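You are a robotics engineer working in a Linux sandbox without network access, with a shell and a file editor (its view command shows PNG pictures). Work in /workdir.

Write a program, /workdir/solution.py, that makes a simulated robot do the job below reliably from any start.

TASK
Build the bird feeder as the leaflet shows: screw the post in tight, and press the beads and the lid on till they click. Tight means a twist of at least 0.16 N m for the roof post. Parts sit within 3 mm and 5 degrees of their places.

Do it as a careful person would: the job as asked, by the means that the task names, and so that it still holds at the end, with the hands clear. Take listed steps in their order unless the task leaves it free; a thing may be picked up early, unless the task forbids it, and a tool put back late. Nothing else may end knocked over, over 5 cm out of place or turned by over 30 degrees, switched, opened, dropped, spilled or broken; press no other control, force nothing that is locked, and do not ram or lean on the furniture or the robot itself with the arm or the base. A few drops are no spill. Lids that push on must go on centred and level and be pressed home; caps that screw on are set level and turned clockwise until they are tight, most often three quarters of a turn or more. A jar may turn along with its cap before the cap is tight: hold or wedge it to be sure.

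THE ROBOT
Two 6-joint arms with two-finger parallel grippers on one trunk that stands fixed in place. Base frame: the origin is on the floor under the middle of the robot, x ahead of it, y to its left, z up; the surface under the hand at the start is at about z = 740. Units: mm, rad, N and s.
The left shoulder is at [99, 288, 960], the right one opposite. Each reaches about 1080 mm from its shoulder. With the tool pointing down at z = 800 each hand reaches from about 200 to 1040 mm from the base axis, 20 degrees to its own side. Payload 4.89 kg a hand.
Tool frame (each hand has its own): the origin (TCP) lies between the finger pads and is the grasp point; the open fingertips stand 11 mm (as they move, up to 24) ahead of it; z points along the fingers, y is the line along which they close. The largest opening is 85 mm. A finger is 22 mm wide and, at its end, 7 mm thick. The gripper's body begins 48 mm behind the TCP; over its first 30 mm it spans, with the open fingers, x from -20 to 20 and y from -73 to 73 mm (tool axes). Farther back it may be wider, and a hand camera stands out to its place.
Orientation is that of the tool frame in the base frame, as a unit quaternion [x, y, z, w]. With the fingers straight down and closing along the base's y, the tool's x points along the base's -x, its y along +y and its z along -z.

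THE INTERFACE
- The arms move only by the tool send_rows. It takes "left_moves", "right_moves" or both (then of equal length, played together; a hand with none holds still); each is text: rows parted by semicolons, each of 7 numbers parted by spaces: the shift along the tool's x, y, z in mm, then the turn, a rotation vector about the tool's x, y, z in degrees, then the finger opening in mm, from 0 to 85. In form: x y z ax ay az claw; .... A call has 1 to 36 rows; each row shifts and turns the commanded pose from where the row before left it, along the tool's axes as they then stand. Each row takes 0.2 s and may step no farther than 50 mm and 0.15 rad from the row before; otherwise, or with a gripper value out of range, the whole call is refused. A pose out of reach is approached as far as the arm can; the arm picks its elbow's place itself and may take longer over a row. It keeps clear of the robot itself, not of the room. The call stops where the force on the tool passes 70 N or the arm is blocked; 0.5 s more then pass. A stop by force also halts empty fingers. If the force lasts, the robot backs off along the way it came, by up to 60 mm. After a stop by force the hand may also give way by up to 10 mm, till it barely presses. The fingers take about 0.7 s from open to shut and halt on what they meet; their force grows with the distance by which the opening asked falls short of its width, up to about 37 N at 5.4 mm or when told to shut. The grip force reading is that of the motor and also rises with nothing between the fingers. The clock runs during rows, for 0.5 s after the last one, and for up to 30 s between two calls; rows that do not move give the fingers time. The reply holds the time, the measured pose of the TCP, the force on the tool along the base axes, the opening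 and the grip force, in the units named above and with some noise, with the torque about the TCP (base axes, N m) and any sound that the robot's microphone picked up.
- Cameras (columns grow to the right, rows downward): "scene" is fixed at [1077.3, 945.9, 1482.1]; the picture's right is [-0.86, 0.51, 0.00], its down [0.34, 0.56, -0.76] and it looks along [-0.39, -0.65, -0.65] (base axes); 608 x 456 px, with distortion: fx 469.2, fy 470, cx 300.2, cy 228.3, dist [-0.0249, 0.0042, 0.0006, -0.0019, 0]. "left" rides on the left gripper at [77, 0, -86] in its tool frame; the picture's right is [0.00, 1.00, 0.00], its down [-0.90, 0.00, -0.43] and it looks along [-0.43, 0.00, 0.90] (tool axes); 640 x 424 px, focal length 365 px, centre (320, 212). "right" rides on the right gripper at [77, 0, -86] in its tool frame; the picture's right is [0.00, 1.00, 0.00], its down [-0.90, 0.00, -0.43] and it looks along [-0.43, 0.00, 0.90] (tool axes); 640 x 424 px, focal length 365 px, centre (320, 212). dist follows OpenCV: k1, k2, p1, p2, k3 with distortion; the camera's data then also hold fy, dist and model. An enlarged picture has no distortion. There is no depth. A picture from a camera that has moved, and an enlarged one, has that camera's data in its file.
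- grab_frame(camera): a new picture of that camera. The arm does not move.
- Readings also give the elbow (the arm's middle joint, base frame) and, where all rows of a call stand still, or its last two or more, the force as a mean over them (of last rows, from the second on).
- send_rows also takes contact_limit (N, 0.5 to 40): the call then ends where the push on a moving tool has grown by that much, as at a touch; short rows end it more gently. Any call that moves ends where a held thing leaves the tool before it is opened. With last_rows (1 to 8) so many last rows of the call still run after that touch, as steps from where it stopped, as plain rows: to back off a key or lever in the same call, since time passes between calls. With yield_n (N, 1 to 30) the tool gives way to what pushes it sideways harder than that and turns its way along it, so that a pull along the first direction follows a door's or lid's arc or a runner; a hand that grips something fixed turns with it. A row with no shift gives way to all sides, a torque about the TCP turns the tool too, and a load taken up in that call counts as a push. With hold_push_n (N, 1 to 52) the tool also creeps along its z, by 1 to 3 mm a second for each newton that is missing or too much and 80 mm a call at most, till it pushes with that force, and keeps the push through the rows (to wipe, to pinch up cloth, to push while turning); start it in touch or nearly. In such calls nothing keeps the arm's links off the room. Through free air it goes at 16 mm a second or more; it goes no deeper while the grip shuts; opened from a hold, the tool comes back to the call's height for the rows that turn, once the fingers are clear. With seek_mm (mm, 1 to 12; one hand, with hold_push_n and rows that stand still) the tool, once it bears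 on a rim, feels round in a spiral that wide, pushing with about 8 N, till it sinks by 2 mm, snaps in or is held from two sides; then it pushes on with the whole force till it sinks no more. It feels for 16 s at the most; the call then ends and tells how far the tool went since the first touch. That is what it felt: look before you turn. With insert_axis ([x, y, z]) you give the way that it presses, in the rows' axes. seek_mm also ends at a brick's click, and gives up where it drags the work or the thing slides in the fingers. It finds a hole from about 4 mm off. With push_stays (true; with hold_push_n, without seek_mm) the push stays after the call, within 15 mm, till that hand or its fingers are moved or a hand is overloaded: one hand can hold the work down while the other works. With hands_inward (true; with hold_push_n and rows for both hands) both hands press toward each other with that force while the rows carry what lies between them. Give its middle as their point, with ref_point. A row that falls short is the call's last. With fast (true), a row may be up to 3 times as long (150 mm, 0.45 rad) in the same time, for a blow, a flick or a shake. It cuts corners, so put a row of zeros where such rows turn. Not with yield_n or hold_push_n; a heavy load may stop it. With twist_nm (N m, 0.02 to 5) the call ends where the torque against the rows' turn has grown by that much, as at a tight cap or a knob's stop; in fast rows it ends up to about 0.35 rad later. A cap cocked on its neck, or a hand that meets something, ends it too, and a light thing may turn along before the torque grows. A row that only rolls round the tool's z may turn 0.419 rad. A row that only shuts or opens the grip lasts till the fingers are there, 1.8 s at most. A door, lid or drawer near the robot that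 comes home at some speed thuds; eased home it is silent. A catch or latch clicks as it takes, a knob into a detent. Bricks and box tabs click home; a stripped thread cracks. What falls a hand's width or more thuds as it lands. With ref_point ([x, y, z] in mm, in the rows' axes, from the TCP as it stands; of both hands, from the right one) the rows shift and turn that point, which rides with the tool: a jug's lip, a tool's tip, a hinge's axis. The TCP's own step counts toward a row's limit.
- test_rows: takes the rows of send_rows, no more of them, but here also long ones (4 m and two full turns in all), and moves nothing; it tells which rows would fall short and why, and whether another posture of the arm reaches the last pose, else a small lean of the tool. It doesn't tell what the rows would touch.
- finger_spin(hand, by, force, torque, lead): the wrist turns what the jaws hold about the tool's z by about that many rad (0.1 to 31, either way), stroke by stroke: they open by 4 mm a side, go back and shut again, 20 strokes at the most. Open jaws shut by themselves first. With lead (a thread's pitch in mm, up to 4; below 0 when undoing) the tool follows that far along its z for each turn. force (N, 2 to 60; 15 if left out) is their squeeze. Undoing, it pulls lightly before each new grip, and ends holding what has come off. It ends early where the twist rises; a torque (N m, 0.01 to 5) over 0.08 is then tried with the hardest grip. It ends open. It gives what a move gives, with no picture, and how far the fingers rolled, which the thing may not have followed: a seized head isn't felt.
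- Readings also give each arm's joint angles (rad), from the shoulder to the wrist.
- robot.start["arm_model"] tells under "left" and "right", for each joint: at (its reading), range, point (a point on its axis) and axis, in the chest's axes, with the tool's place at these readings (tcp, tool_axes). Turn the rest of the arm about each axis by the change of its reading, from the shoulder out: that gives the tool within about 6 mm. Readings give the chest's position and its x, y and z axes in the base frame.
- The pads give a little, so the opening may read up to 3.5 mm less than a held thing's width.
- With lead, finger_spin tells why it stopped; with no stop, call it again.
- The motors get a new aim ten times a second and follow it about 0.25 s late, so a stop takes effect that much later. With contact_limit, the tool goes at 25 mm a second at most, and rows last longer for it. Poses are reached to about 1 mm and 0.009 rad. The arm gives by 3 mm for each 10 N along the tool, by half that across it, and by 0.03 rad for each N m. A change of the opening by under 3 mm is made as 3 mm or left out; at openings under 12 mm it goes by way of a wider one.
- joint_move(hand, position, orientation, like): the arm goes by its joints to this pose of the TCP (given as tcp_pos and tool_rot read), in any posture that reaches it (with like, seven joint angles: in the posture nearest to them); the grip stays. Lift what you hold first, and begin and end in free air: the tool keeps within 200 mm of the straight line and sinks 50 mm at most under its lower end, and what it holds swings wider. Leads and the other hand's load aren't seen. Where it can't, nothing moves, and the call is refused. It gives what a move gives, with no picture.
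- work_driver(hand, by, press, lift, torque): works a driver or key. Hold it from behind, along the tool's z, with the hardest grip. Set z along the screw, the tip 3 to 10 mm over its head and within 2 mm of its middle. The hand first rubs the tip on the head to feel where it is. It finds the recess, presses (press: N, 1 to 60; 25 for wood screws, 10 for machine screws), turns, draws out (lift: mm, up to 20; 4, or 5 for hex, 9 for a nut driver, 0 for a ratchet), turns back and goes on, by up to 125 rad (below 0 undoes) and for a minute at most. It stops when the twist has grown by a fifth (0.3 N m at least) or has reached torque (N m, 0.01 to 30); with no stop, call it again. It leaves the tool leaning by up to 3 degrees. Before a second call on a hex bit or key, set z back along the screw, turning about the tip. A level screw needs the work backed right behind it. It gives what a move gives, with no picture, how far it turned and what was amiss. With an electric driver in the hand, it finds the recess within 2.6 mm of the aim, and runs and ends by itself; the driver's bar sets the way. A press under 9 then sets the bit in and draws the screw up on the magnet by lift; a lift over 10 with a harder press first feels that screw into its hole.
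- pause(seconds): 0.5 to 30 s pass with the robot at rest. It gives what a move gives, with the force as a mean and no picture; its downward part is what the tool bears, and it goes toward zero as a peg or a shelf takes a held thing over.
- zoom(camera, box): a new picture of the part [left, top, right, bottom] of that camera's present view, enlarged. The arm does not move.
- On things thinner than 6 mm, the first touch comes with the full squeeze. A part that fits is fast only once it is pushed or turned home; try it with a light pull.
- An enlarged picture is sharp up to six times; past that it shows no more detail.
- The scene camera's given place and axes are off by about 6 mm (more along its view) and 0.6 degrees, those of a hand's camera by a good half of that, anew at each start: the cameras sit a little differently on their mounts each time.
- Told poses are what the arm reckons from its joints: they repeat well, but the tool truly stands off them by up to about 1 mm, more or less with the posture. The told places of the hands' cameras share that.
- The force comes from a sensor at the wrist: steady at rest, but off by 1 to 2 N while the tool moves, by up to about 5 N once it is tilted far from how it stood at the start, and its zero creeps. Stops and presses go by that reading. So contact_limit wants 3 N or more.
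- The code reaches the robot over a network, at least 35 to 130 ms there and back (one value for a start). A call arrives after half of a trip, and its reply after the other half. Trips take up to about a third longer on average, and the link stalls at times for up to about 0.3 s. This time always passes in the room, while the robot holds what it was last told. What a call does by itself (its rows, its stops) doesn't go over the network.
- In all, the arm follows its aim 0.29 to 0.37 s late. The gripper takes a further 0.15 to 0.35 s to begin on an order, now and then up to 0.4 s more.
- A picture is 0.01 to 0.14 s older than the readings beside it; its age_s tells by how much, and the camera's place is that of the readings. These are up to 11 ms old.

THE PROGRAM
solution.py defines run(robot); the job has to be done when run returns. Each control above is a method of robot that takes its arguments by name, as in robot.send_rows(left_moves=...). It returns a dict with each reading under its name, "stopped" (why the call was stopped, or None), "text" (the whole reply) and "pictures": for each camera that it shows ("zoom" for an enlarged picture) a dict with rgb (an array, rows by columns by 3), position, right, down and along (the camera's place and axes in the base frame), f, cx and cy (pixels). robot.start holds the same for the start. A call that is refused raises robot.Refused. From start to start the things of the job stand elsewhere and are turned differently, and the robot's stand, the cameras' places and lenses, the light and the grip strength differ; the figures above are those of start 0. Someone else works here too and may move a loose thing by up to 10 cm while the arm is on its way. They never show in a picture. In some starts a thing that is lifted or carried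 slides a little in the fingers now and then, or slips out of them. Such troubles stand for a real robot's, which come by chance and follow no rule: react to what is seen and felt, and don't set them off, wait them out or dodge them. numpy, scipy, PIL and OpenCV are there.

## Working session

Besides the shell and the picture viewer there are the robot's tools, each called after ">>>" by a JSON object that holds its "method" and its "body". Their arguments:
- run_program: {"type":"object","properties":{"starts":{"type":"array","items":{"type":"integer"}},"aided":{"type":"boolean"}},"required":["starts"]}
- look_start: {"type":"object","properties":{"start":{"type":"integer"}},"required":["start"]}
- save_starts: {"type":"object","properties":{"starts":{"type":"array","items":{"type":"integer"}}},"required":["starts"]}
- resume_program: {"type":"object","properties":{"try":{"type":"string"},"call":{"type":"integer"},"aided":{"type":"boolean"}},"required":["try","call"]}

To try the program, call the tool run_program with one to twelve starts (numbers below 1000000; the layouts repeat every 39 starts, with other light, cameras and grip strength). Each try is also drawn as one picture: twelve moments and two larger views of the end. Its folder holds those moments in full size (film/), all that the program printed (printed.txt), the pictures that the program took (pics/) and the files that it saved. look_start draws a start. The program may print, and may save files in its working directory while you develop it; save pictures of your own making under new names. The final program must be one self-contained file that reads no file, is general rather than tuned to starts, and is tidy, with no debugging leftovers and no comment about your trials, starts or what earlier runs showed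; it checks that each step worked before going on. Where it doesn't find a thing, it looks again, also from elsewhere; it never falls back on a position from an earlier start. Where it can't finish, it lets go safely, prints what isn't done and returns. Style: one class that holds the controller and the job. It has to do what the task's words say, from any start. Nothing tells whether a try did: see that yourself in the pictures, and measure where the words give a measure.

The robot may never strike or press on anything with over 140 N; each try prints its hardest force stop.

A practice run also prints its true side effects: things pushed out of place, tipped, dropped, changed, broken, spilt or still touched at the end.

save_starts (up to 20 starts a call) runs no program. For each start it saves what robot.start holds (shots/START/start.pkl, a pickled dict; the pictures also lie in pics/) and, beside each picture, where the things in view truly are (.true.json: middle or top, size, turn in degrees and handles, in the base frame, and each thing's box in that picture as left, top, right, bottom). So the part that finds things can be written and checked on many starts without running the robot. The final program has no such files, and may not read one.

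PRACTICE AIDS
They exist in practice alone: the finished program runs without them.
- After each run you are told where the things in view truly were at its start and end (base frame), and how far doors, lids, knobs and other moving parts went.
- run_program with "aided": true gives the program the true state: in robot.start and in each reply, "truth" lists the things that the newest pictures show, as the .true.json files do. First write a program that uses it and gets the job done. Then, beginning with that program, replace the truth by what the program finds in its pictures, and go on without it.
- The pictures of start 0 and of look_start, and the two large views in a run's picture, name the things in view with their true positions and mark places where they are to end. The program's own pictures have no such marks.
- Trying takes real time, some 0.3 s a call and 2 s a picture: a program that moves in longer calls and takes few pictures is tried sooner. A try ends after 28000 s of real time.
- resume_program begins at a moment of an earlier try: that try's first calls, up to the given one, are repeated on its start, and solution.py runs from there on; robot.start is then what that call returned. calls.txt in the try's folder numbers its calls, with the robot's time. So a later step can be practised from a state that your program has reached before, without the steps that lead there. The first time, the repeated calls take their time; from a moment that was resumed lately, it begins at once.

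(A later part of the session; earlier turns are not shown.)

```bash
cd /workdir; cat src/p1_geometry.py
```

```text
"""Builds the bird feeder: post, cups, spools, long rails, short rails, beads, lid.

Lengths are in mm. A pose is a 4 x 4 matrix in the base frame. A part's own frame has its
origin in the middle of its underside, z up, and x along its length.
"""
from functools import lru_cache, partial
from itertools import combinations, permutations, product
from types import SimpleNamespace

import cv2
import numpy as np
from scipy.spatial import ConvexHull
from scipy.spatial.transform import Rotation

DEG = np.pi / 180
TABLE = 740.0
MIRROR = {"left": np.array([1.0, 1.0, 1.0]), "right": np.array([1.0, -1.0, 1.0])}

# The left arm; the right one is its mirror image.
ARM_BASE = np.array([60.0, 420.0, 960.0])
UPPER_ARM, FOREARM, WRIST_SIDE, WRIST_LINK, TOOL_LENGTH = 425.0, 392.0, 134.0, 100.0, 242.0
JOINT_LOW = np.array([-2.8, -1.5, 0.3, -1.0, 0.4, -2.95])
JOINT_HIGH = np.array([2.8, 1.85, 2.75, 4.6, 2.75, 2.95])
CAMERA = np.array([[0, -0.903, -0.429, 77], [1, 0, 0, 0], [0, -0.429, 0.903, -86], [0, 0, 0, 1]])
PICTURE, FOCAL = np.array([640, 424]), 365.0

# Turned parts: (radius, height) from the foot up, and the corners that show as rings.
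PROFILES = {
    "post": ([(0, 0), (16, 0), (16, 8), (10, 16), (9, 30), (12.5, 60), (14, 85), (14, 108),
              (10, 118), (10, 125), (4.7, 125), (4.7, 133), (3, 135), (0, 135)], (10,)),
    "cup": ([(0, 0), (15.5, 0), (17, 1.5), (17, 9), (14, 12), (21, 21), (23.7, 36), (23.7, 41),
             (24, 46), (21.8, 46), (0, 46)], (6, 7, 8, 9)),
    "spool": ([(0, 0), (3.6, 0), (13, 0), (13, 3), (12.2, 5), (12.2, 23), (13, 25), (13, 28),
               (3.6, 28), (0, 28)], (1, 4, 7, 8)),
    "bead": ([(0, 0), (7.3, 0), (9, 2), (11, 8), (11, 14), (9, 19), (5, 22), (0, 22)], (1,)),
    "lid": ([(0, 0), (85, 0), (85, 2.3), (83, 4), (60, 13.5), (35, 20), (12, 23), (12, 28),
             (15, 36), (15, 45), (11, 48), (0, 48)], (6,)),
}
# The tilts in degrees at which a part may lie when it has toppled or leans on something.
RESTS = {"post": (91.3, 84, 99), "cup": (78, 180), "spool": (90,), "bead": (93, 132, 180),
         "long rail": (5, 10, 17, 90, 97), "short rail": (7, 14, 22, 90, 100),
         "lid": (8, 16, 25, 35, 44)}
BOXES = {"board": (210, 150, 18), "long rail": (202, 18, 12), "short rail": (142, 18, 12)}
TALL = ("post", "lid", "leaflet")
RAIL_HOLES = {"long rail": 85.0, "short rail": 55.0}
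DOWELS = [(85.0, 55.0), (-85.0, 55.0), (-85.0, -55.0), (85.0, -55.0)]
POCKETS = [(46.5, 0.0), (-46.5, 0.0)]
BOARD_TOP, DOWEL_TOP, STUD_TOP = 18.0, 80.0, 30.0
DOWEL_AXES = np.array([(*dowel, z) for dowel in DOWELS for z in range(28, 78, 7)])
LEAFLET_WIDTH, LEAFLET_HEIGHT, LEAFLET_SLOPE = 434.0, 266.0, np.tan(30 * DEG)

# The leaflet's steps, each with its parts' places on the board as (x, y, z, heading).
STEPS = {
    "post": [(0, 0, 18, 0)],
    "cup": [(*pocket, 11, 0) for pocket in POCKETS],
    "spool": [(*dowel, 18, 0) for dowel in DOWELS],
    "long rail": [(0, 55, 46, 0), (0, -55, 46, 0)],
    "short rail": [(85, 0, 58, np.pi / 2), (-85, 0, 58, np.pi / 2)],
    "bead": [(*dowel, 70, 0) for dowel in DOWELS],
    "lid": [(0, 0, 143, 0)],
}
# The height over the table at which a part meets its peg or pocket, and how far above its
# final place it stops before it is screwed or pressed home.
ENTRY = {"post": (STUD_TOP, 5), "cup": (BOARD_TOP, 0), "spool": (DOWEL_TOP, 0),
         "long rail": (DOWEL_TOP, 0), "short rail": (DOWEL_TOP, 0), "bead": (DOWEL_TOP, 1.6),
         "lid": (153, 2)}
# Where the pads take a part: its width there, that height, and the lowest the fingers may go.
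HOLDS = {"post": (28, 97, 84), "cup": (48, 41, 28), "spool": (26, 17, 3.5), "bead": (22, 11, 3),
         "long rail": (18, 7, 2.5), "short rail": (18, 7, 2.5), "lid": (30, 40, 25)}
# In degrees: the tool's leans on a standing part, and its slants on one that is to be stood up.
LEANS = (0, 10, -10, 20, -20, 28, 35)
SLANTS = (45, 40, 50, 35, 55, 25)
PLAY = 10       # the fingers open so much wider than a part
HOVER = 55      # the height from which a part is looked at before it is taken
CARRY = 40      # the height at which it is carried where nothing is in the way
TIGHT = 0.26    # N m; the task asks for at least 0.16
LEAD = 0.2      # how far the post sinks for each radian


# ---------------------------------------------------------------- poses and the arm

def frame(x=0.0, y=0.0, z=0.0, rx=0.0, ry=0.0, rz=0.0):
    """The pose with this shift and this rotation vector."""
    pose = np.eye(4)
    pose[:3, :3] = cv2.Rodrigues(np.array([rx, ry, rz], float))[0]
    pose[:3, 3] = x, y, z
    return pose


def apply(pose, points):
    return points @ pose[:3, :3].T + pose[:3, 3]


def inverse(pose):
    return np.linalg.inv(pose)


def raised(pose, by):
    return frame(z=by) @ pose


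def turn_of(pose):
    return Rotation.from_matrix(pose[:3, :3]).as_rotvec()


def distance(a, b):
    """How far apart two poses are on the plan."""
    return np.hypot(*(a[:2, 3] - b[:2, 3]))


def upright(pose):
    return pose[2, 2] > 0.7


def on_side(pose):
    return abs(pose[2, 2]) < 0.7


def unit(vectors):
    return vectors / (np.linalg.norm(vectors, axis=-1, keepdims=True) + 1e-12)


def pointing(place, yaw=0.0, lean=0.0):
    """A tool that points down and faces along yaw, its fingers leaning forward by lean."""
    return frame(*place, rz=yaw) @ frame(ry=np.pi - lean)


def between(start, end, count):
    """Poses along the straight line after start and up to end."""
    shift, turn = end[:3, 3] - start[:3, 3], turn_of(inverse(start) @ end)
    return [frame(*shift * k) @ start @ frame(0, 0, 0, *turn * k)
            for k in np.arange(1, count + 1) / count]


def strides(start, end, step):
    """How many rows it takes from start to end, at so many mm a row."""
    change = inverse(start) @ end
    return max(np.linalg.norm(change[:3, 3]) / step, np.linalg.norm(turn_of(change)) / 0.13)


def straight(start, end, step):
    return between(start, end, int(strides(start, end, step)) + 1)


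def halved(poses):
    """The poses with those half way between them."""
    return poses[:1] + [pose for pair in zip(poses, poses[1:]) for pose in between(*pair, 2)]


def joints_for(hand, tool):
    """The joint angles for a tool pose, or None where it is out of easy reach."""
    x, z, place = (tool[:3, i] * MIRROR[hand] for i in (0, 2, 3))
    wrist = place - TOOL_LENGTH * z - ARM_BASE
    radius = np.hypot(wrist[0], wrist[1])
    if radius < 1.3 * WRIST_SIDE:
        return None
    heading = np.arctan2(wrist[1], wrist[0]) + np.arcsin(WRIST_SIDE / radius)
    ahead = np.array([np.cos(heading), np.sin(heading), 0.0])
    pitch = np.arctan2(z @ ahead, -z[2])
    link = ahead * np.cos(pitch) + [0, 0, np.sin(pitch)]
    end = wrist - WRIST_LINK * link
    out, up = end @ ahead, end[2]
    bend = (out**2 + up**2 - UPPER_ARM**2 - FOREARM**2) / (2 * UPPER_ARM * FOREARM)
    if abs(bend) > 1:
        return None
    elbow = np.arccos(bend)
    shoulder = np.arctan2(out, up) - np.arctan2(FOREARM * np.sin(elbow), UPPER_ARM + FOREARM * bend)
    swing = np.arccos(np.clip(z[0] * ahead[1] - z[1] * ahead[0], -1, 1))
    roll = np.arctan2(np.linalg.det([z, link, x]), -link @ x)
    joints = np.array([-heading, shoulder, elbow, shoulder + elbow + pitch, swing, roll])
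    return joints if np.all((joints > JOINT_LOW) & (joints < JOINT_HIGH)) else None


def arm_at(hand, joints):
    """The tool pose at these joint angles, and points along the forearm and the wrist."""
    heading, shoulder, elbow, wrist, swing, roll = joints * [-1, 1, 1, 1, 1, 1]
    ahead = np.array([np.cos(heading), np.sin(heading), 0.0])
    side, up = np.array([-ahead[1], ahead[0], 0.0]), np.array([0.0, 0.0, 1.0])
    slope, pitch = shoulder + elbow, wrist - shoulder - elbow
    middle = ARM_BASE + UPPER_ARM * (np.sin(shoulder) * ahead + np.cos(shoulder) * up)
    end = middle + FOREARM * (np.sin(slope) * ahead + np.cos(slope) * up)
    link = np.cos(pitch) * ahead + np.sin(pitch) * up
    centre = end - WRIST_SIDE * side + WRIST_LINK * link
    z = np.sin(swing) * (np.sin(pitch) * ahead - np.cos(pitch) * up) - np.cos(swing) * side
    x = np.sin(roll) * np.cross(z, link) - np.cos(roll) * link
    x, z, place = np.array([x, z, centre + TOOL_LENGTH * z]) * MIRROR[hand]
    tool = np.eye(4)
    tool[:3] = np.column_stack([x, np.cross(z, x), z, place])
    spine = [(middle + end) / 2, (middle + 3 * end) / 4, end, end - WRIST_SIDE / 2 * side,
             end - WRIST_SIDE * side, centre]
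    return tool, np.array(spine) * MIRROR[hand]


def by_joints(hand, start, end):
    """Poses after start and up to end on the way along which all joints turn evenly."""
    first, last = joints_for(hand, start), joints_for(hand, end)
    count = int(strides(start, end, 40)) + 1
    while True:
        poses = [arm_at(hand, joints)[0] for joints in np.linspace(first, last, count + 1)]
        worst = max(strides(*pair, 45) for pair in zip(poses, poses[1:]))
        if worst <= 1:
            return poses[1:]
        count = int(count * worst) + 1


def within_reach(hand, tool, inward):
    """The pose drawn toward the arm's base by inward mm, or by as many more as it takes."""
    toward = unit((ARM_BASE * MIRROR[hand] - tool[:3, 3]) * [1, 1, 0])
    for by in range(inward, inward + 300, 20):
        if joints_for(hand, frame(*toward * by) @ tool) is not None:
            return frame(*toward * by) @ tool
    return None


# ---------------------------------------------------------------- shapes

def block(xs, ys, zs):
    return np.array(list(product(xs, ys, zs)), float)


def turned(profile, x=0.0, y=0.0, sides=12):
    angles = np.arange(sides) * 2 * np.pi / sides
    return np.array([(x + r * np.cos(a), y + r * np.sin(a), z) for r, z in profile for a in angles])


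def fingertip(opening):
    """How far the fingertips stand ahead of the TCP."""
    return np.sqrt(57.15**2 - (opening / 2 - 5.1) ** 2) - 32.85


@lru_cache(None)
def pieces(kind, opening=0):
    """A thing, or the gripper at some opening, as the corners of convex pieces."""
    if kind == "gripper":
        half, tip = opening / 2, fingertip(opening)
        pad = [(half, tip), (half + 7, tip), (half + 14, tip - 38), (half, tip - 38)]
        links = [(half, tip - 38), (half + 14, tip - 32), (half + 32, tip - 48),
                 (62 + opening / 8, -62), (62 + opening / 8, -90), (8, -90)]
        fingers = [np.array([(x, side * y, z) for y, z in shape for x in (-width, width)])
                   for shape, width in ((pad, 11), (links, 20)) for side in (1, -1)]
        return fingers + [block((-20, 20), (-38, 38), (-100, -48)),
                          block((-52, -30), (-14, 14), (-122, -87)),
                          block((64, 102), (-22, 22), (-118, -78)),
                          turned([(40, -200), (40, -100)])]
    if kind == "leaflet":
        back, half = LEAFLET_HEIGHT * LEAFLET_SLOPE, LEAFLET_WIDTH / 2
        return [np.array([(x, y, z) for y in (-half, half)
                          for x, z in ((0, 0), (back, LEAFLET_HEIGHT), (back + 20, 0))])]
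    if kind in BOXES:
        length, width, height = BOXES[kind]
        found = [block((-length / 2, length / 2), (-width / 2, width / 2), (0, height))]
        if kind == "board":
            found += [turned([(3.2, BOARD_TOP), (3.2, DOWEL_TOP)], *dowel, 6) for dowel in DOWELS]
        return found
    profile = PROFILES[kind][0]
    cuts = {"post": (1, 4, 9, 12), "lid": (1, 6, 10)}.get(kind, (1, len(profile) - 2))
    return [turned(profile[a:b + 1], sides=24 if kind == "lid" else 12)
            for a, b in zip(cuts, cuts[1:])]


def height_of(kind):
    return BOXES[kind][2] if kind in BOXES else PROFILES[kind][0][-1][1]


def middle_of(kind, pose):
    return apply(pose, np.array([0, 0, height_of(kind) / 2]))


def size_of(kind):
    return np.ptp(np.vstack(pieces(kind)), axis=0).max()


def lowest(kind, pose):
    """How high over the table a thing's lowest point is."""
    return apply(pose, np.vstack(pieces(kind)))[:, 2].min() - TABLE


def resting(kind, spot, tilt=0.0, heading=0.0, level=0.0):
    """A part with its middle over spot and its top tilted towards heading, lying on a level.
    From 90 degrees on, a rail stands on its long edge."""
    on_edge = 90 * (kind in BOXES and tilt >= 90)
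    turn = frame(ry=(tilt - on_edge) * DEG) @ frame(rx=on_edge * DEG)
    pose = frame(*spot[:2], rz=heading) @ turn @ frame(z=-height_of(kind) / 2)
    return raised(pose, level - lowest(kind, pose))


def faces(corners):
    """The outward planes (normal, offset) round a convex piece."""
    return np.unique(ConvexHull(corners).equations.round(5), axis=0)


@lru_cache(None)
def hulls(kind, opening=0):
    return [faces(piece) for piece in pieces(kind, opening)]


@lru_cache(None)
def skin(kind, opening=0):
    """Points spread over the surface of a thing or of the gripper."""
    found = []
    for piece in pieces(kind, opening):
        points = [piece]
        for triangle in piece[ConvexHull(piece).simplices]:
            n = int(np.ptp(triangle, axis=0).max() / 6) + 1
            points.append([np.array([i, j, n - i - j]) @ triangle / n
                           for i in range(n + 1) for j in range(n + 1 - i)])
        points = np.vstack(points)
        cell = np.clip(np.ptp(piece, axis=0).max() / 7, 5, 12)
        found.append(points[np.unique(np.floor(points / cell), axis=0, return_index=True)[1]])
    return np.vstack(found)


def obstacle(corners):
    return corners.min(0), corners.max(0), faces(corners)


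@lru_cache(None)
def gripper_as_obstacles(opening):
    return [obstacle(piece) for piece in pieces("gripper", opening)]


def columns(kind, pose):
    """A thing's pieces drawn down to the table: what is clear of them may rise straight up."""
    placed = [apply(pose, piece) for piece in pieces(kind)]
    return [obstacle(np.vstack([top, top * [1, 1, 0] + [0, 0, TABLE - 50]])) for top in placed]


def gaps(points, obstacles, within):
    """The distances from the points to those obstacles that come within so many mm of them."""
    low, high = points.min(0) - within, points.max(0) + within
    found = [within]
    for first, last, planes in obstacles:
        if (first < high).all() and (last > low).all():
            near = points[((points > first - within) & (points < last + within)).all(1)]
            if len(near):
                found.append(min((near @ planes[:, :3].T + planes[:, 3]).max(1).min(), within))
    return np.array(found)


def shaded(points, eye, solids, margin):
    """Which of the points lie behind one of the convex solids, grown by margin."""
    hidden = np.zeros(len(points), bool)
    for planes in solids:
        at_eye = planes[:, :3] @ eye + planes[:, 3] - margin
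        change = (points - eye) @ planes[:, :3].T + 1e-9
        crossing = -at_eye / change
        enters = np.where(change < 0, crossing, 0).max(1)
        leaves = np.where(change > 0, crossing, 1).min(1)
        hidden |= np.maximum(enters, 0) < np.minimum(leaves, 1)
    return hidden
```

```bash
cd /workdir; cat src/p3_job.py
```

```text
# ---------------------------------------------------------------- the job

def first_answer(attempts):
    """Makes the attempts in turn till one gives something other than None."""
    answers = (attempt() for attempt in attempts)
    return next((answer for answer in answers if answer is not None), None)


class BirdFeeder:
    """The controller of both arms, its picture of the table, and the job itself."""

    def __init__(self, robot):
        self.robot = robot
        self.now = dict(robot.start)
        self.white = {hand: white_balance(robot.start["pictures"][hand]["rgb"]) for hand in MIRROR}
        self.mount = {hand: np.zeros(7) for hand in MIRROR}
        self.opening = {hand: 85 for hand in MIRROR}
        self.calibrated, self.parked = set(), set()
        self.hand = self.main = "left"
        self.things = []
        self.board = self.leaflet = self.held = None
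        self.cloud, self.wide_views = np.zeros((0, 3)), []
        self.worktop, self.last_missed = np.zeros((0, 2)), None
        self.overview, self.mirages, self.dropped = None, [], False
        self.bumps = []
        self.heard = ""

    # ------------------------------------------------------------ moving

    def reading(self, name):
        return np.array(self.now[f"{self.hand}_{name}"])

    @property
    def tool(self):
        turn = Rotation.from_quat(self.reading("tool_rot")).as_rotvec()
        return frame(*self.reading("tcp_pos"), *turn)

    def send(self, poses, **options):
        """Takes the tool through the poses. False if something stopped it."""
        rows = []
        for before, after in zip([self.tool] + poses, poses):
            step = inverse(before) @ after
            numbers = *step[:3, 3], *turn_of(step) / DEG, self.opening[self.hand]
            rows.append(" ".join(f"{number:.3f}" for number in numbers))
        for first in range(0, len(rows), 36):
            moves = {f"{self.hand}_moves": ";".join(rows[first:first + 36])}
            self.now.update(self.robot.send_rows(**moves, **options))
            self.heard += " ".join(line for line in self.now["text"].splitlines()
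                                   if line.startswith("heard"))
            if self.now["stopped"]:
                if "left the tool" in self.now["stopped"]:
                    self.lose_held()
                return False
        return True

    def move(self, goal, step=40.0, **options):
        return self.send(straight(self.tool, goal, step) + [goal], **options)

    def fingers(self, opening):
        self.opening[self.hand] = opening
        self.send([self.tool])

    def settle(self, goal):
        """Ends within a fraction of a mm of goal. As the joints stick, it comes from above."""
        for _ in range(4):
            above = raised(goal, 6)
            self.send(straight(self.tool, above, 20) + straight(above, goal, 3) + [goal])
            error = inverse(goal) @ self.tool
            if distance(goal, self.tool) < 0.4 and np.linalg.norm(turn_of(error)) < 0.5 * DEG:
                return

    def lower(self, by, step=1.0, force=4.0):
        """Goes straight down by so many mm at most. True if it has touched something."""
        return not self.move(raised(self.tool, -by), step, contact_limit=force)

    def rise(self, by):
        """Goes straight up, as far as the arm reaches."""
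        while by > 0 and joints_for(self.hand, raised(self.tool, by)) is None:
            by -= 5
        self.move(raised(self.tool, max(by, 3)), 25)

    def others(self, *left_out):
        return [thing for thing in self.things if not among(thing, left_out)]

    def obstacles(self, *left_out):
        return [column for thing in self.others(*left_out) for column in thing.columns]

    def room(self, hand, tool, opening, ignored=None, within=15.0):
        """The gaps round the gripper and the arm at this tool pose, or None if out of reach."""
        joints = joints_for(hand, tool)
        if joints is None:
            return None
        obstacles, points = self.obstacles(ignored, self.held), skin("gripper", int(opening))
        gripper, arm = apply(tool, points), arm_at(hand, joints)[1]
        body = gripper[points[:, 2] < -30]
        found = [*gaps(gripper, obstacles, within), *gaps(arm, obstacles, within + 60) - 60,
                 min(body[:, 2].min() - TABLE - 5, arm[:, 2].min() - TABLE - 70, within)]
        if self.board is not None:      # a dowel is thin enough to pass between the points
            dowels = apply(inverse(tool) @ self.board.pose, DOWEL_AXES)
            found.append(gaps(dowels, gripper_as_obstacles(int(opening)), within + 3).min() - 3)
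        return np.array(found)

    def elbow_room(self, tool):
        """The least gap round the arm and what it holds."""
        found = self.room(self.hand, tool, self.reading("opening"), within=25.0)
        if found is None:
            return -np.inf
        if self.held is None:
            return min(found.min(), tool[2, 3] - TABLE - 25)
        load = apply(tool @ self.held.in_hand, skin(self.held.kind))
        return min(*found, *gaps(load, self.obstacles(self.held), 25.0), load[:, 2].min() - TABLE)

    def route(self, start, goal):
        """A clear way to goal: up, across by the joints, and down. None if there is none."""
        spare = np.clip(min(self.elbow_room(start), self.elbow_room(goal)) - 2, -5, 10)
        top = max(start[2, 3], goal[2, 3])
        for lift, inward in product((0, 20, 50, 90, 150, 220, 300), (0, 120)):
            ends = [within_reach(self.hand, raised(pose, top + lift - pose[2, 3]), inward)
                    for pose in (start, goal)]
            if ends[0] is None or ends[1] is None:
                continue
            across = by_joints(self.hand, *ends) + ends[1:]
            up, down = straight(start, ends[0], 40), straight(ends[1], goal, 40)
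            way = up + up[-1:] + across + down + [goal]
            poses = halved(way)
            away = (min(distance(pose, start), distance(pose, goal)) for pose in poses)
            if all(self.elbow_room(pose) >= min(spare + far / 3, 18)
                   for pose, far in zip(poses, away) if far > 1):
                return way
        return None

    def outside(self, points):
        """How far the points lie outside the stretch of table on which the parts were found."""
        planes = faces(self.worktop)
        return (points[..., :2] @ planes[:, :2].T + planes[:, 2]).max(-1)

    def effort(self, poses):
        """How far a load goes by these poses. It counts for more where that is high up, over the
        board, or towards the table's edge."""
        places = np.array([middle_of(self.held.kind, pose @ self.held.in_hand) for pose in poses])
        edge = np.array(BOXES["board"][:2]) / 2 + size_of(self.held.kind) / 4 + 15
        over = (np.abs(apply(inverse(self.board.pose), places)[:, :2]) < edge).all(1)
        beyond = np.clip(self.outside(places) / 10 + 1, 0, 6)
        weights = 3 * over + beyond + (places[:, 2] - TABLE) / 50
        return np.linalg.norm(np.diff(places, axis=0), axis=1) @ weights[1:]

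    def carrying_route(self, goal):
        """A way for a load that keeps it low and beside the board for as long as can be."""
        start, board = self.tool, self.board.pose
        ways = [self.route(start, goal)]
        if ways[0] is None or joints_for(self.hand, start) is None or distance(start, goal) < 100:
            return ways[0]
        x, y = np.array(BOXES["board"][:2]) / 2 + min(size_of(self.held.kind), 150) / 2 + 30
        seat = np.clip(apply(inverse(board), goal[:3, 3]), -85, 85)
        spots = apply(board, np.vstack([block((-x, x), (-y, seat[1], y), [0]),
                                        block(seat[:1], (-y, y), [0])]))
        direct, rounds = [start] + by_joints(self.hand, start, goal), []
        for turns in [*permutations(spots, 1), *permutations(spots, 2)]:
            corners = np.array([start[:3, 3], *turns, goal[:3, 3]])[:, :2]
            lengths = np.cumsum(np.linalg.norm(np.diff(corners, axis=0), axis=1))
            stops = [direct[int(share * (len(direct) - 1))].copy()
                     for share in lengths[:-1] / lengths[-1]]
            for stop, turn in zip(stops, turns):
                stop[:3, 3] = *turn[:2], min(start[2, 3], goal[2, 3])
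            rounds.append(list(zip([start] + stops, stops + [goal])))
        rounds.sort(key=lambda legs: self.effort(sum((between(*leg, 6) for leg in legs), [])))
        for legs in rounds[:10]:
            if all(self.elbow_room(stop) >= 18 for stop, _ in legs[1:]):
                parts = [self.route(*leg) for leg in legs]
                ways += [sum(parts, [])] if all(parts) else []
        return min(ways, key=self.effort)

    def travel(self, goal):
        """Goes to goal by a clear way; with a load, at half the pace."""
        way = self.route(self.tool, goal) if self.held is None else self.carrying_route(goal)
        if way is None:
            return False
        self.parked.discard(self.hand)
        return self.send(way if self.held is None else halved([self.tool] + way)[1:] + [goal])

    def park(self):
        if self.hand not in self.parked:
            side = MIRROR[self.hand][1]
            if not self.travel(pointing((340, 420 * side, 1120), 0)):
                raise RuntimeError(f"the {self.hand} arm has no way back")
            self.parked.add(self.hand)

    def use(self, hand):
        """Goes on with this hand, the other one drawn back."""
        for self.hand in sorted(MIRROR, key=lambda name: name == hand):
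            if self.hand != hand:
                self.park()

    # ------------------------------------------------------------ seeing

    def look(self):
        return self.view_of(self.robot.grab_frame(camera=self.hand)["pictures"][self.hand])

    def look_closely(self, kind, point):
        """An enlarged view of a part at this point, if it is small enough for that."""
        whole = imagined_view(self.tool, 0)
        share = (70 + 2.2 * size_of(kind)) / pixel_size(whole, point) / PICTURE[0]
        if share > 0.95:
            return self.look()
        half = PICTURE * max(share, 0.25) / 2
        middle = np.clip(project(whole, point), half, PICTURE - half)
        box = [int(value) for value in (*(middle - half), *(middle + half))]
        return self.view_of(self.robot.zoom(camera=self.hand, box=box)["pictures"]["zoom"])

    def view_of(self, picture):
        return make_view(picture, self.tool, self.reading("opening"), self.white[self.hand],
                         self.mount[self.hand])

    def put(self, thing, pose):
        """Notes where a thing is. What is fitted to the board goes along with the board."""
        thing.pose, thing.columns = pose, columns(thing.kind, pose)
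        if thing is self.board:
            for part in self.things:
                if part.seat is not None:
                    self.put(part, pose @ part.seat)

    def add(self, kind, pose, blur, view):
        thing = SimpleNamespace(kind=kind, blur=blur, seen_from=view.eye, seat=None, in_hand=None,
                                as_taken=None, failures=0, moved=False, doubted=self.dropped)
        self.put(thing, pose)
        self.things.append(thing)
        return thing

    def forget(self, thing):
        self.things = self.others(thing)
        self.last_missed, self.overview = thing.pose[:2, 3], None

    def lose_held(self):
        if self.held is not None:
            self.put(self.held, self.tool @ self.held.in_hand)
            self.forget(self.held)
            self.held, self.dropped, self.mirages = None, True, []
            for part in self.loose():
                part.doubted |= np.linalg.norm(part.pose[:2, 3] - self.last_missed) < 120

    def loose(self, kind=None):
        return [thing for thing in self.others(self.held) if thing.kind in STEPS
                and thing.seat is None and kind in (None, thing.kind)]

    def fitted(self, kind):
        return [thing for thing in self.things if thing.kind == kind and thing.seat is not None]

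    def missing(self):
        """The kinds of which not all are accounted for."""
        return [kind for kind, count in [("board", 1)] + [(k, len(STEPS[k])) for k in STEPS]
                if sum(thing.kind == kind for thing in self.things) < count]

    def blur(self, view, pose):
        """About how far off a place that is read from this view may be."""
        return pixel_size(view, pose[:3, 3]) * (1 if self.hand in self.calibrated else 2)

    def follow(self, thing, view):
        """Looks for a known thing in a view: True if seen, False if gone, None if unclear."""
        others = self.others(thing)
        share = lines_in(view, thing.kind, thing.pose, others)[1]
        if share < (0.08 if thing is self.board else 0.4):
            return None
        blur = self.blur(view, thing.pose)
        for slack in (2 + 3 * max(blur, thing.blur), 20):
            pose = locate(view, thing.kind, thing.pose, slack, others)
            if judge(view, thing.kind, pose, others)[1] > GOOD_FIT[thing.kind] * (slack + 80) / 100:
                if blur < 1.5 * thing.blur + 0.6 or distance(pose, thing.pose) > 4 * blur:
                    thing.blur = blur
                    self.put(thing, pose)
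                return True
        return False if share > 0.7 and blur < 1.5 * thing.blur + 0.5 else None

    def mirage(self, point):
        """Whether close looks have twice found nothing here."""
        return sum(np.linalg.norm(point - other) < 25 for other in self.mirages) > 1

    def covered(self, view, kind, pose):
        """Whether a known thing stands where this one would be, or in front of it."""
        others = self.others(self.board if kind == "board" else None)
        if any(behind(thing, middle_of(kind, pose), view.eye) for thing in others):
            return True
        return kind != "board" and gaps(apply(pose, skin(kind)), self.obstacles(), 1).min() < -8

    def observe(self, view):
        """Brings the picture of the table up to date. Returns the things that the view shows."""
        if self.held is not None:
            self.put(self.held, self.tool @ self.held.in_hand)
        seen = []
        for thing in [self.board] * (self.board is not None) + self.loose():
            found = self.follow(thing, view)
            if found and not any(behind(other, middle_of(thing.kind, thing.pose), view.eye)
                                 for other in seen if other.kind == thing.kind):
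                seen.append(thing)
            elif found is not None and thing is not self.board:
                self.forget(thing)
        wanted = {*self.missing(), *(thing.kind for thing in self.loose())}
        if not among(self.board, seen):
            wanted.add("board")
        for kind, poses, slack in guesses(view):
            if kind not in wanted or self.covered(view, kind, poses[0]):
                continue
            others = self.others(self.board if kind == "board" else None)
            poses = [locate(view, kind, pose, slack, others) for pose in poses]
            marks = [judge(view, kind, pose, others, 1.0) for pose in poses]
            best = int(np.argmax([score * min(share, 0.6) for share, score in marks]))
            pose, (share, score) = poses[best], marks[best]
            surplus = kind != "board" and kind not in self.missing()
            if (share < 0.5 + 0.2 * surplus or score < GOOD_FIT[kind] + 0.05 * surplus
                    or self.covered(view, kind, pose) or self.mirage(middle_of(kind, pose))):
                continue
            if kind != "board" or self.board is None:
                seen.append(self.add(kind, pose, self.blur(view, pose), view))
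            else:
                reverse = pose[:3, 0] @ self.board.pose[:3, 0] < 0
                self.put(self.board, pose @ frame(rz=np.pi * reverse))
                seen.append(self.board)
            if kind == "board":
                self.board = seen[-1]
                wanted.remove(kind)
        return seen

    def viewpoint(self, hand, target, away, turn=0.0, leans=(0, 10, 20, 30, 40), floor=0.0):
        """A clear tool pose from which the camera sees target from so many mm away."""
        bearing = np.arctan2(*(target - ARM_BASE * MIRROR[hand])[1::-1])
        for lean, share in product(leans, (1, 0.75, 0.5, 0.25, 0)):
            tool = pointing(target, bearing + turn * share, lean * DEG)
            tool = tool @ frame(*(away * np.array([0.35, 0, -0.937]) - CAMERA[:3, 3]))
            found = self.room(hand, tool, 85, within=30.0)
            if found is not None and found.min() >= 25 and tool[2, 3] >= floor:
                return tool
        return None

    def overlook(self, target, turn=0.0, away=480):
        """Takes in the table round target from high up, with whichever hand can."""
        floor = TABLE + (LEAFLET_HEIGHT + 50 if self.leaflet is None else 150)
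        for hand, extra in product(sorted(MIRROR, key=lambda name: name != self.main), (0, 130)):
            tool = self.viewpoint(hand, target, away + extra, turn, (10, 20, 30), floor)
            if tool is not None:
                self.use(hand)
                if self.held is None:
                    self.opening[hand] = 85
                if self.travel(tool):
                    self.take_in(self.look())
                    return

    def take_in(self, view):
        """Observes a wide view, and uses it to place the leaflet while that is uncertain."""
        if self.leaflet is None or self.leaflet.blur > 0.25:
            view.landmarks = landmarks(view)
            points = [triangulate(earlier, view) for earlier in self.wide_views]
            self.cloud = np.vstack([self.cloud, *points])
            self.wide_views.append(view)
            pose, share = fit_leaflet(self.cloud, self.wide_views)
            if pose is not None:
                self.things = self.others(self.leaflet)
                self.leaflet = self.add("leaflet", pose, 1 - share, view)
                for thing in self.loose():
                    if behind(self.leaflet, middle_of(thing.kind, thing.pose), thing.seen_from):
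                        self.things = self.others(thing)
        self.observe(view)
        self.overview = view

    def levels(self, others, point=None):
        """The heights at which a part can lie on the other things, or on those near a point."""
        return {0} | {round(apply(thing.pose, pieces(thing.kind)[0])[:, 2].max() - TABLE)
                      for thing in others if thing.kind not in TALL and
                      (point is None or gaps(point[None] * [1, 1, 0] + [0, 0, TABLE],
                                             thing.columns, 30).min() < 10)}

    def best_fit(self, views, kind, point, known):
        """(score, pose) of the way of lying near point that fits the views best."""
        others = self.others(known)
        self.follow(self.board, views[0])
        poses = [raised(seat, ENTRY[kind][1]) for seat in self.free_seats(kind)]
        poses += rough_poses(views, kind, point, self.levels(others, point), others)
        return identify(views, kind, poses + ([known.pose] if known else []), others)

    def examine(self, kind, point, known=None):
        """Looks closely, from three sides, how a part lies near point, and notes it."""
        others, views, size = self.others(known), [], size_of(kind)
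        self.use(self.main)
        self.opening[self.hand] = 85
        for turn, away in product((0, 110, -110, 60, -60, 160, -160), (175, 240)):
            tool = self.viewpoint(self.hand, point, away + size / 2, turn * DEG, (15, 25, 0))
            if tool is None or len(views) == 3:
                continue
            eye = (tool @ CAMERA)[:3, 3]
            if (all(unit(view.eye - point) @ unit(eye - point) < 0.88 for view in views)
                    and not any(behind(other, point + [0, 0, 8], eye) for other in others
                                if other.kind in TALL)
                    and self.travel(tool)):
                views.append(self.look_closely(kind, point))
        if not views:
            self.overlook(point, away=330)
            return among(known, self.things)
        score, pose = self.best_fit(views, kind, point, known)
        if score < GOOD_FIT[kind]:
            self.mirages.append(point)
            self.things = others
            return False
        known = known or self.add(kind, pose, 0.0, views[0])
        known.blur, known.doubted = 0.5, False
        self.put(known, pose)
        return True

    def find_fallen(self, kind):
        """Examines what the last wide view shows of this kind's colour that nothing explains."""
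        view, self.overview = self.overview, None
        middle = self.board.pose[:2, 3] if self.last_missed is None else self.last_missed
        points = []
        for clue in [] if view is None else clues(view, kind, self.things):
            for level in sorted(self.levels(self.things), reverse=True):
                point = on_level(view, project(view, clue), level + 15)
                if (level in self.levels(self.things, point) and not self.mirage(point)
                        and np.linalg.norm(point[:2] - middle) < 450
                        and all(np.linalg.norm(point - other) > 25 for other in points)):
                    points.append(point)
        points.sort(key=lambda point: np.linalg.norm(point[:2] - middle))
        return any(self.examine(kind, point) for point in points[:4])

    def search(self, done):
        """Looks over the table until done() holds: where a thing was last missed, then from one
        known place to the next, and all that again from nearer by."""
        for turn, away in ((0, 480), (60 * DEG, 380), (-60 * DEG, 300)):
            visited = []
            while not done():
                spots = [middle_of(thing.kind, thing.pose)[:2] for thing in self.others(self.held)
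                         if thing.kind not in ("leaflet", "bead")] + list(self.worktop)
                spots = np.array(spots or [(700, y) for y in (0, 300, -300)])
                if visited:
                    apart = np.linalg.norm(spots[:, None] - visited, axis=2).min(1)
                    if apart.max() < away / 3.5:
                        break
                    visited.append(spots[apart.argmax()])
                else:
                    visited.append(spots.mean(0) if self.last_missed is None else self.last_missed)
                self.overlook(np.r_[visited[-1], TABLE], turn, away)
        return done()

    def calibrate(self, thing):
        """Finds how the camera really sits on the hand, from views of one thing."""
        views = []
        for away, turn, lean in ((330, 0, 0), (200, -100, 0), (300, -60, 20), (190, 0, -15),
                                 (300, 60, 20), (200, 100, 0)):
            tool = self.viewpoint(self.hand, middle_of(thing.kind, thing.pose), away, turn * DEG,
                                  range(lean, 41, 10))
            if tool is not None and self.travel(tool):
                view, before = self.look(), thing.pose
                if among(thing, self.observe(view)):
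                    views.append(view)
                if distance(before, thing.pose) > 15 or not among(thing, self.things):
                    return False
        if len(views) < 3:
            return False
        doubt = [5, 5, 1, 0, 0, 0.03 * (thing.kind in BOXES)] + [4] * 3 + [0.007] * 3 + [0.003]
        pose, mount = refine(views, thing.kind, thing.pose, frame(*thing.pose[:3, 3]), doubt,
                             self.others(thing), (14, 10, 6, 4, 2, 2), self.mount[self.hand])
        if np.mean([judge(remount(view, mount), thing.kind, pose, self.others(thing))[1]
                    for view in views]) < GOOD_FIT[thing.kind]:
            return False
        self.mount[self.hand] = mount
        self.calibrated.add(self.hand)
        self.put(thing, raised(pose, thing.pose[2, 3] - pose[2, 3]))
        return True

    def get_bearings(self):
        """Finds the board, the leaflet and the parts, and chooses the hand that builds."""
        for self.hand in MIRROR:
            self.take_in(self.view_of(self.robot.start["pictures"][self.hand]))
        if not self.search(lambda: self.board is not None):
            raise RuntimeError("the board is not to be seen")
        middle = self.board.pose[:3, 3]
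        self.main = min(MIRROR, key=lambda hand: np.hypot(*(middle - ARM_BASE * MIRROR[hand])[:2]))
        for turn in (-30, 30, 0, -60, 60):
            if self.leaflet is None:
                self.overlook(middle + 120 * unit(middle * [1, 1, 0]), turn * DEG)
            elif self.leaflet.blur > 0.25:
                self.overlook(apply(self.leaflet.pose, np.array([0, 2 * turn, 0])), turn * DEG)
        for _ in range(4):
            self.search(lambda: not self.missing())
            self.worktop = np.vstack([apply(thing.pose, pieces(thing.kind)[0])[:, :2]
                                      for thing in self.things if thing.kind not in TALL])
            self.use(self.main)
            if self.calibrate(self.board):
                return
            self.overlook(self.board.pose[:3, 3])
        raise RuntimeError("the camera could not be calibrated on the board")
```

```bash
cd /workdir; sed -n 1,290p src/p4_work.py
```

```text
    # ------------------------------------------------------------ planning

    def strain(self, hand, tool, opening, part, lift):
        """How awkward it is to come down to a tool pose from lift mm above; inf if it can't be."""
        if (joints_for(hand, raised(tool, lift)) is None
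                or any((np.abs(tool - bump) < [0.15, 0.15, 0.15, 8]).all() for bump in self.bumps)):
            return np.inf
        found = self.room(hand, tool, opening, part)
        tips = apply(tool, skin("gripper", int(max(opening - PLAY, 0))))[:, 2].min()
        if found is None or found.min() < 1.5 or tips < TABLE + 0.3:
            return np.inf
        joints = joints_for(hand, tool)
        return (4 * ((1 - found / 15) ** 2).sum() + 8 * abs(tool[2, 1]) + 0.15 * abs(joints[5])
                + 2 * max(0.8 - joints[2], 0))

    def easiest(self, hand, part, poses, hold):
        """(strain, pose) of the best among the part's poses and their likes, held like this."""
        options = []
        for pose in poses:
            on_board = pose[2, 3] > TABLE + 5 and upright(pose)
            lift = TABLE + ENTRY[part.kind][0] + 15 - pose[2, 3] if on_board else HOVER
            way, opening = distance(pose, part.pose) / 400, HOLDS[part.kind][0] + PLAY
            options += [(way + self.strain(hand, like @ hold, opening, part, lift), like)
                        for like in like_poses(part.kind, pose)]
        return min(options, key=lambda option: option[0], default=(np.inf, None))

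    def plan(self, hand, part, targets, holds):
        """The best way to take a part for one of the targets, as (its pose, the hold), or None."""
        least, best = np.inf, None
        for cost, hold in holds:
            if cost < least:
                strain, pose = self.easiest(hand, part, [part.pose], hold)
                if cost + strain < least:
                    cost += strain + self.easiest(hand, part, targets, hold)[0]
                    if cost < least:
                        least, best = cost, (pose, hold)
        return best

    def free_seats(self, kind):
        seats = [frame(x, y, z, rz=heading) for x, y, z, heading in STEPS[kind]]
        return [self.board.pose @ seat for seat in seats
                if all(distance(seat, part.seat) > 5 for part in self.fitted(kind))]

    def can_seat(self, part):
        """Whether the main hand could bring a part like this to one of its seats."""
        seats = self.free_seats(part.kind)
        return any(self.easiest(self.main, part, seats, hold)[0] < np.inf
                   for _, hold in grasps(part.kind, LEANS))

    def free_spots(self, part, hand):
        """Open places among the parts' own, which this hand and the main one reach with ease."""
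        axes = [np.arange(axis.min(), axis.max(), 20) for axis in self.worktop.T]
        spots = np.array(list(product(*axes)))
        spots = spots[self.outside(spots) < -25]
        obstacles = self.obstacles(part)
        size = np.hypot(*skin(part.kind)[:, :2].T).max()
        costs = np.array([size + 70 - gaps(np.array([[*spot, TABLE]]), obstacles, size + 70).min()
                          for spot in spots]) * 4
        costs += 0.2 * np.linalg.norm(spots - part.pose[:2, 3], axis=1)
        for name in {hand, self.main}:
            reach = np.linalg.norm(spots - (ARM_BASE * MIRROR[name])[:2], axis=1)
            costs += np.maximum(np.abs(reach - 650) - 130, 0)
        chosen = []
        for spot in spots[np.argsort(costs)]:
            if len(chosen) < 8 and all(np.linalg.norm(spot - other) > 50 for other in chosen):
                chosen.append(spot)
        return chosen

    def open_poses(self, part, poses):
        obstacles = self.obstacles(part)
        return [pose for pose in poses
                if gaps(apply(pose, skin(part.kind)), obstacles, 15).min() >= 12]

    def handy(self, part, poses, targets, holds):
        """The best of the poses for the main hand to take the part from, for one of the targets."""
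        holds = [hold for _, hold in holds
                 if self.easiest(self.main, part, targets, hold)[0] < np.inf][:4]
        strains = [min((self.easiest(self.main, part, [pose], hold)[0] for hold in holds),
                       default=np.inf) for pose in poses]
        return [poses[i] for i in np.argsort(strains)[:20] if strains[i] < np.inf]

    def standing_poses(self, part, spots):
        """Ways to stand a part at the spots, if possible such that it can be fitted from there."""
        kind, headings = part.kind, range(0, 180, 30) if part.kind in BOXES else (0,)
        poses = self.open_poses(part, [resting(kind, spot, 0, heading * DEG)
                                       for spot, heading in product(spots, headings)])
        return self.handy(part, poses, self.free_seats(kind), grasps(kind, LEANS)) or poses

    def lying_poses(self, part, spots):
        """Ways to lay a part down at the spots from which it can then be stood up."""
        kind = part.kind
        poses = self.open_poses(part, [resting(kind, spot, RESTS[kind][0], heading * DEG)
                                       for spot, heading in product(spots, range(0, 360, 30))])
        return self.handy(part, poses, self.standing_poses(part, spots), side_grasps(kind, SLANTS))

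    # ------------------------------------------------------------ taking and holding

    def still_held(self):
        """Whether the part is still between the fingers. If not, its place is unknown."""
        if self.reading("opening") < 4:
            self.lose_held()
        return self.held is not None

    def well_held(self):
        """Whether the fingers have the part where it is as wide as it should be."""
        return self.still_held() and abs(self.reading("opening") - HOLDS[self.held.kind][0]) < 5

    def fetch(self, hand, part, targets, holds):
        """Picks a part up. None if this hand has no way to, else whether it now holds it."""
        width, chosen = HOLDS[part.kind][0], None
        for _ in range(4):
            if chosen is None:
                chosen = self.plan(hand, part, targets(), holds)
                if chosen is None:
                    return None
                self.put(part, chosen[0])
                self.use(hand)
                if hand not in self.calibrated and not self.calibrate(part):
                    return False
            self.opening[hand] = width + PLAY
            hover = raised(part.pose @ chosen[1], HOVER)
            if not self.travel(hover):
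                return False
            if not among(part, self.observe(self.look())):
                self.forget(part)
                return False
            if on_side(part.pose) and part.pose[:3, 2] @ chosen[0][:3, 2] < 0:
                chosen = None
                continue
            goal = part.pose @ chosen[1]
            if self.strain(hand, goal, width + PLAY, part, HOVER) == np.inf:
                chosen = None
            elif distance(goal, hover) < 15:
                break
        else:
            return False
        near = raised(goal, 35)
        self.send(straight(self.tool, near, 20) + straight(near, goal, 4) + [goal], contact_limit=6)
        if self.tool[2, 3] > goal[2, 3] + 3:
            self.bumps.append(goal)
            self.rise(HOVER)
            return False
        part.as_taken = part.in_hand = inverse(chosen[1])
        part.in_hand[[0, 2], 3] = (inverse(self.tool) @ part.pose)[[0, 2], 3]
        self.fingers(0)
        self.held = part
        if self.well_held():
            self.rise(CARRY)
            if self.still_held():
                return self.well_held()
        self.lose_held()
        self.fingers(width + PLAY)
        self.rise(HOVER)
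        return False

    def measure_hold(self):
        """Sees how the held part lies in the fingers. False if that is not clear."""
        part, tool = self.held, self.tool
        pose = tool @ part.as_taken
        view = self.look_closely(part.kind, middle_of(part.kind, pose))
        grip = tool @ frame(z=apply(part.as_taken, np.array([0, 0, HOLDS[part.kind][1]]))[2])
        pose = locate_held(view, part.kind, pose, grip)
        if pose is not None:
            part.in_hand = inverse(tool) @ pose
        return pose is not None

    def let_go(self, pose, lift):
        part, self.held = self.held, None
        self.put(part, pose)
        self.fingers(HOLDS[part.kind][0] + PLAY)
        self.rise(lift)

    def set_down(self, targets):
        """Stands the held part on the table at the best of the targets."""
        part = self.held
        for _ in range(3):
            strain, pose = self.easiest(self.hand, part, self.open_poses(part, targets),
                                        inverse(part.in_hand))
            if strain == np.inf or not self.still_held():
                return False
            arrived = self.travel(raised(pose @ inverse(part.in_hand), CARRY))
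            if not self.still_held():
                return False
            above = 6 if self.well_held() and self.measure_hold() else CARRY
            self.observe(self.look())
            if arrived and self.open_poses(part, [pose]):
                self.settle(raised(pose @ inverse(part.in_hand), above))
                if self.lower(above + 14, force=3) and self.still_held():
                    self.let_go(pose, HOVER + 20)
                    self.observe(self.look())
                    part.doubted = self.dropped
                    return True
                self.rise(CARRY)
                targets = [target for target in targets if distance(target, pose) > 40]
        return False

    def rearrange(self, part):
        """Stands a part up, or brings it to an open place. None if neither hand has a way to."""
        kind, standing = part.kind, upright(part.pose)
        if kind in BOXES and not standing:
            return self.tip_over(part)
        hands = sorted(MIRROR, key=lambda name: name != self.main)
        for stand, hand in product((True,) if standing else (True, False), hands):
            spots = self.free_spots(part, hand)
            if stand:
                targets = self.standing_poses(part, spots)
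                holds = grasps(kind, LEANS) if standing else side_grasps(kind, SLANTS)
            elif on_side(part.pose):
                targets = self.lying_poses(part, spots)
                holds = side_grasps(kind, (90, 75, 105, 60)) + end_grasps(kind)
            else:
                targets = self.lying_poses(part, spots)
                holds = side_grasps(kind, (135, 130, 140, 125))
            holding = self.fetch(hand, part, lambda: targets, holds)
            if holding is not None:
                part.moved = True
                return holding and self.set_down(targets)
        return None

    def tip_over(self, rail):
        """Lays a rail flat that stands on its edge. None if there is no room for that."""
        thickness, options = height_of(rail.kind), []
        axis = rail.pose @ frame(z=thickness / 2, rx=-np.sign(rail.pose[2, 1]) * np.pi / 2)
        for along, turn, side in product((0, 25, -25, 45, -45), (0, np.pi), (1, -1)):
            start = axis @ pointing((along, 0, 4), turn) @ frame(z=-fingertip(thickness))
            lower_edge = axis @ frame(y=-side * thickness / 2, z=-HOLDS[rail.kind][0] / 2)
            end = raised(shifted(start, lower_edge, [0, 0, 0, side * 50 * DEG, 0, 0]), 4)
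            strain = sum(self.strain(self.main, tool, thickness + PLAY, rail, HOVER)
                         for tool in (start, end))
            options.append((strain + abs(along) / 20, start, end))
        strain, start, end = min(options, key=lambda option: option[0])
        if strain == np.inf:
            return None
        self.use(self.main)
        self.opening[self.hand] = thickness + PLAY
        if self.travel(raised(start, HOVER)) and not self.lower(HOVER, 4, 6):
            self.fingers(0)
            self.move(end, 4)
            self.lower(10, force=3)
            self.fingers(thickness + 4)
            self.move(self.tool @ frame(z=-20), 4)
        self.rise(HOVER)
        self.forget(rail)
        return True

    def nudge(self, part):
        """Pushes a part into the open with the shut fingertips."""
        middle, length = middle_of(part.kind, part.pose), 30 + size_of(part.kind) / 3
        points = apply(part.pose, skin(part.kind)) - middle
        obstacles = self.obstacles(part)
        options = []
        for heading, side in product(np.arange(0, 360, 15) * DEG, (90, -90)):
            way, across = frame(rz=heading)[:3, :2].T
            back = (points @ way)[np.abs(points @ across) < 11].min()
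            tips = middle + way * (back - 13) + [0, 0, points[:, 2].min() + 3]
            start = pointing(tips, heading + side * DEG) @ frame(z=-fingertip(0))
            end = frame(*way * (length + 6)) @ start
            front = middle + points[points @ way > 0] + [0, 0, 3]
            room = [gaps(front + way * by, obstacles, 30).min() for by in np.linspace(0, length, 6)]
            outside = self.outside(middle + way * length)
            strain = max(self.strain(self.main, tool, 0, part, HOVER) for tool in (start, end))
            if min(room) > min(room[0], 3) - 2 and strain < np.inf:
                options.append((strain - room[-1] + max(outside + 40, 0), start, end))
        if not options:
            return False
        _, start, end = min(options, key=lambda option: option[0])
        self.use(self.main)
        if not self.travel(raised(start, HOVER)):
            return False
        self.fingers(0)
        if not self.lower(HOVER, 4, 6):
            self.move(end, 4, contact_limit=8)
        self.rise(HOVER)
        self.forget(part)
        return True

    def helpful_pull(self, part, lengths):
        """A clear shift of the board that brings a part's seat into reach, or None."""
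        here = self.board.pose
        toward = unit((ARM_BASE * MIRROR[self.main] - here[:3, 3]) * [1, 1, 0])
        obstacles = self.obstacles(self.board, *(t for t in self.things if t.seat is not None))
        for length, turn in product(lengths, (0, 30, -30, 60, -60)):
            way = apply(frame(rz=turn * DEG), toward)
            if all(gaps(apply(frame(*way * by) @ here, skin("board")), obstacles, 5).min() >= 5
                   for by in range(15, length + 5, 15)):
                self.put(self.board, frame(*way * (length - 15)) @ here)
                helps = self.can_seat(part)
                self.put(self.board, here)
                if helps:
```

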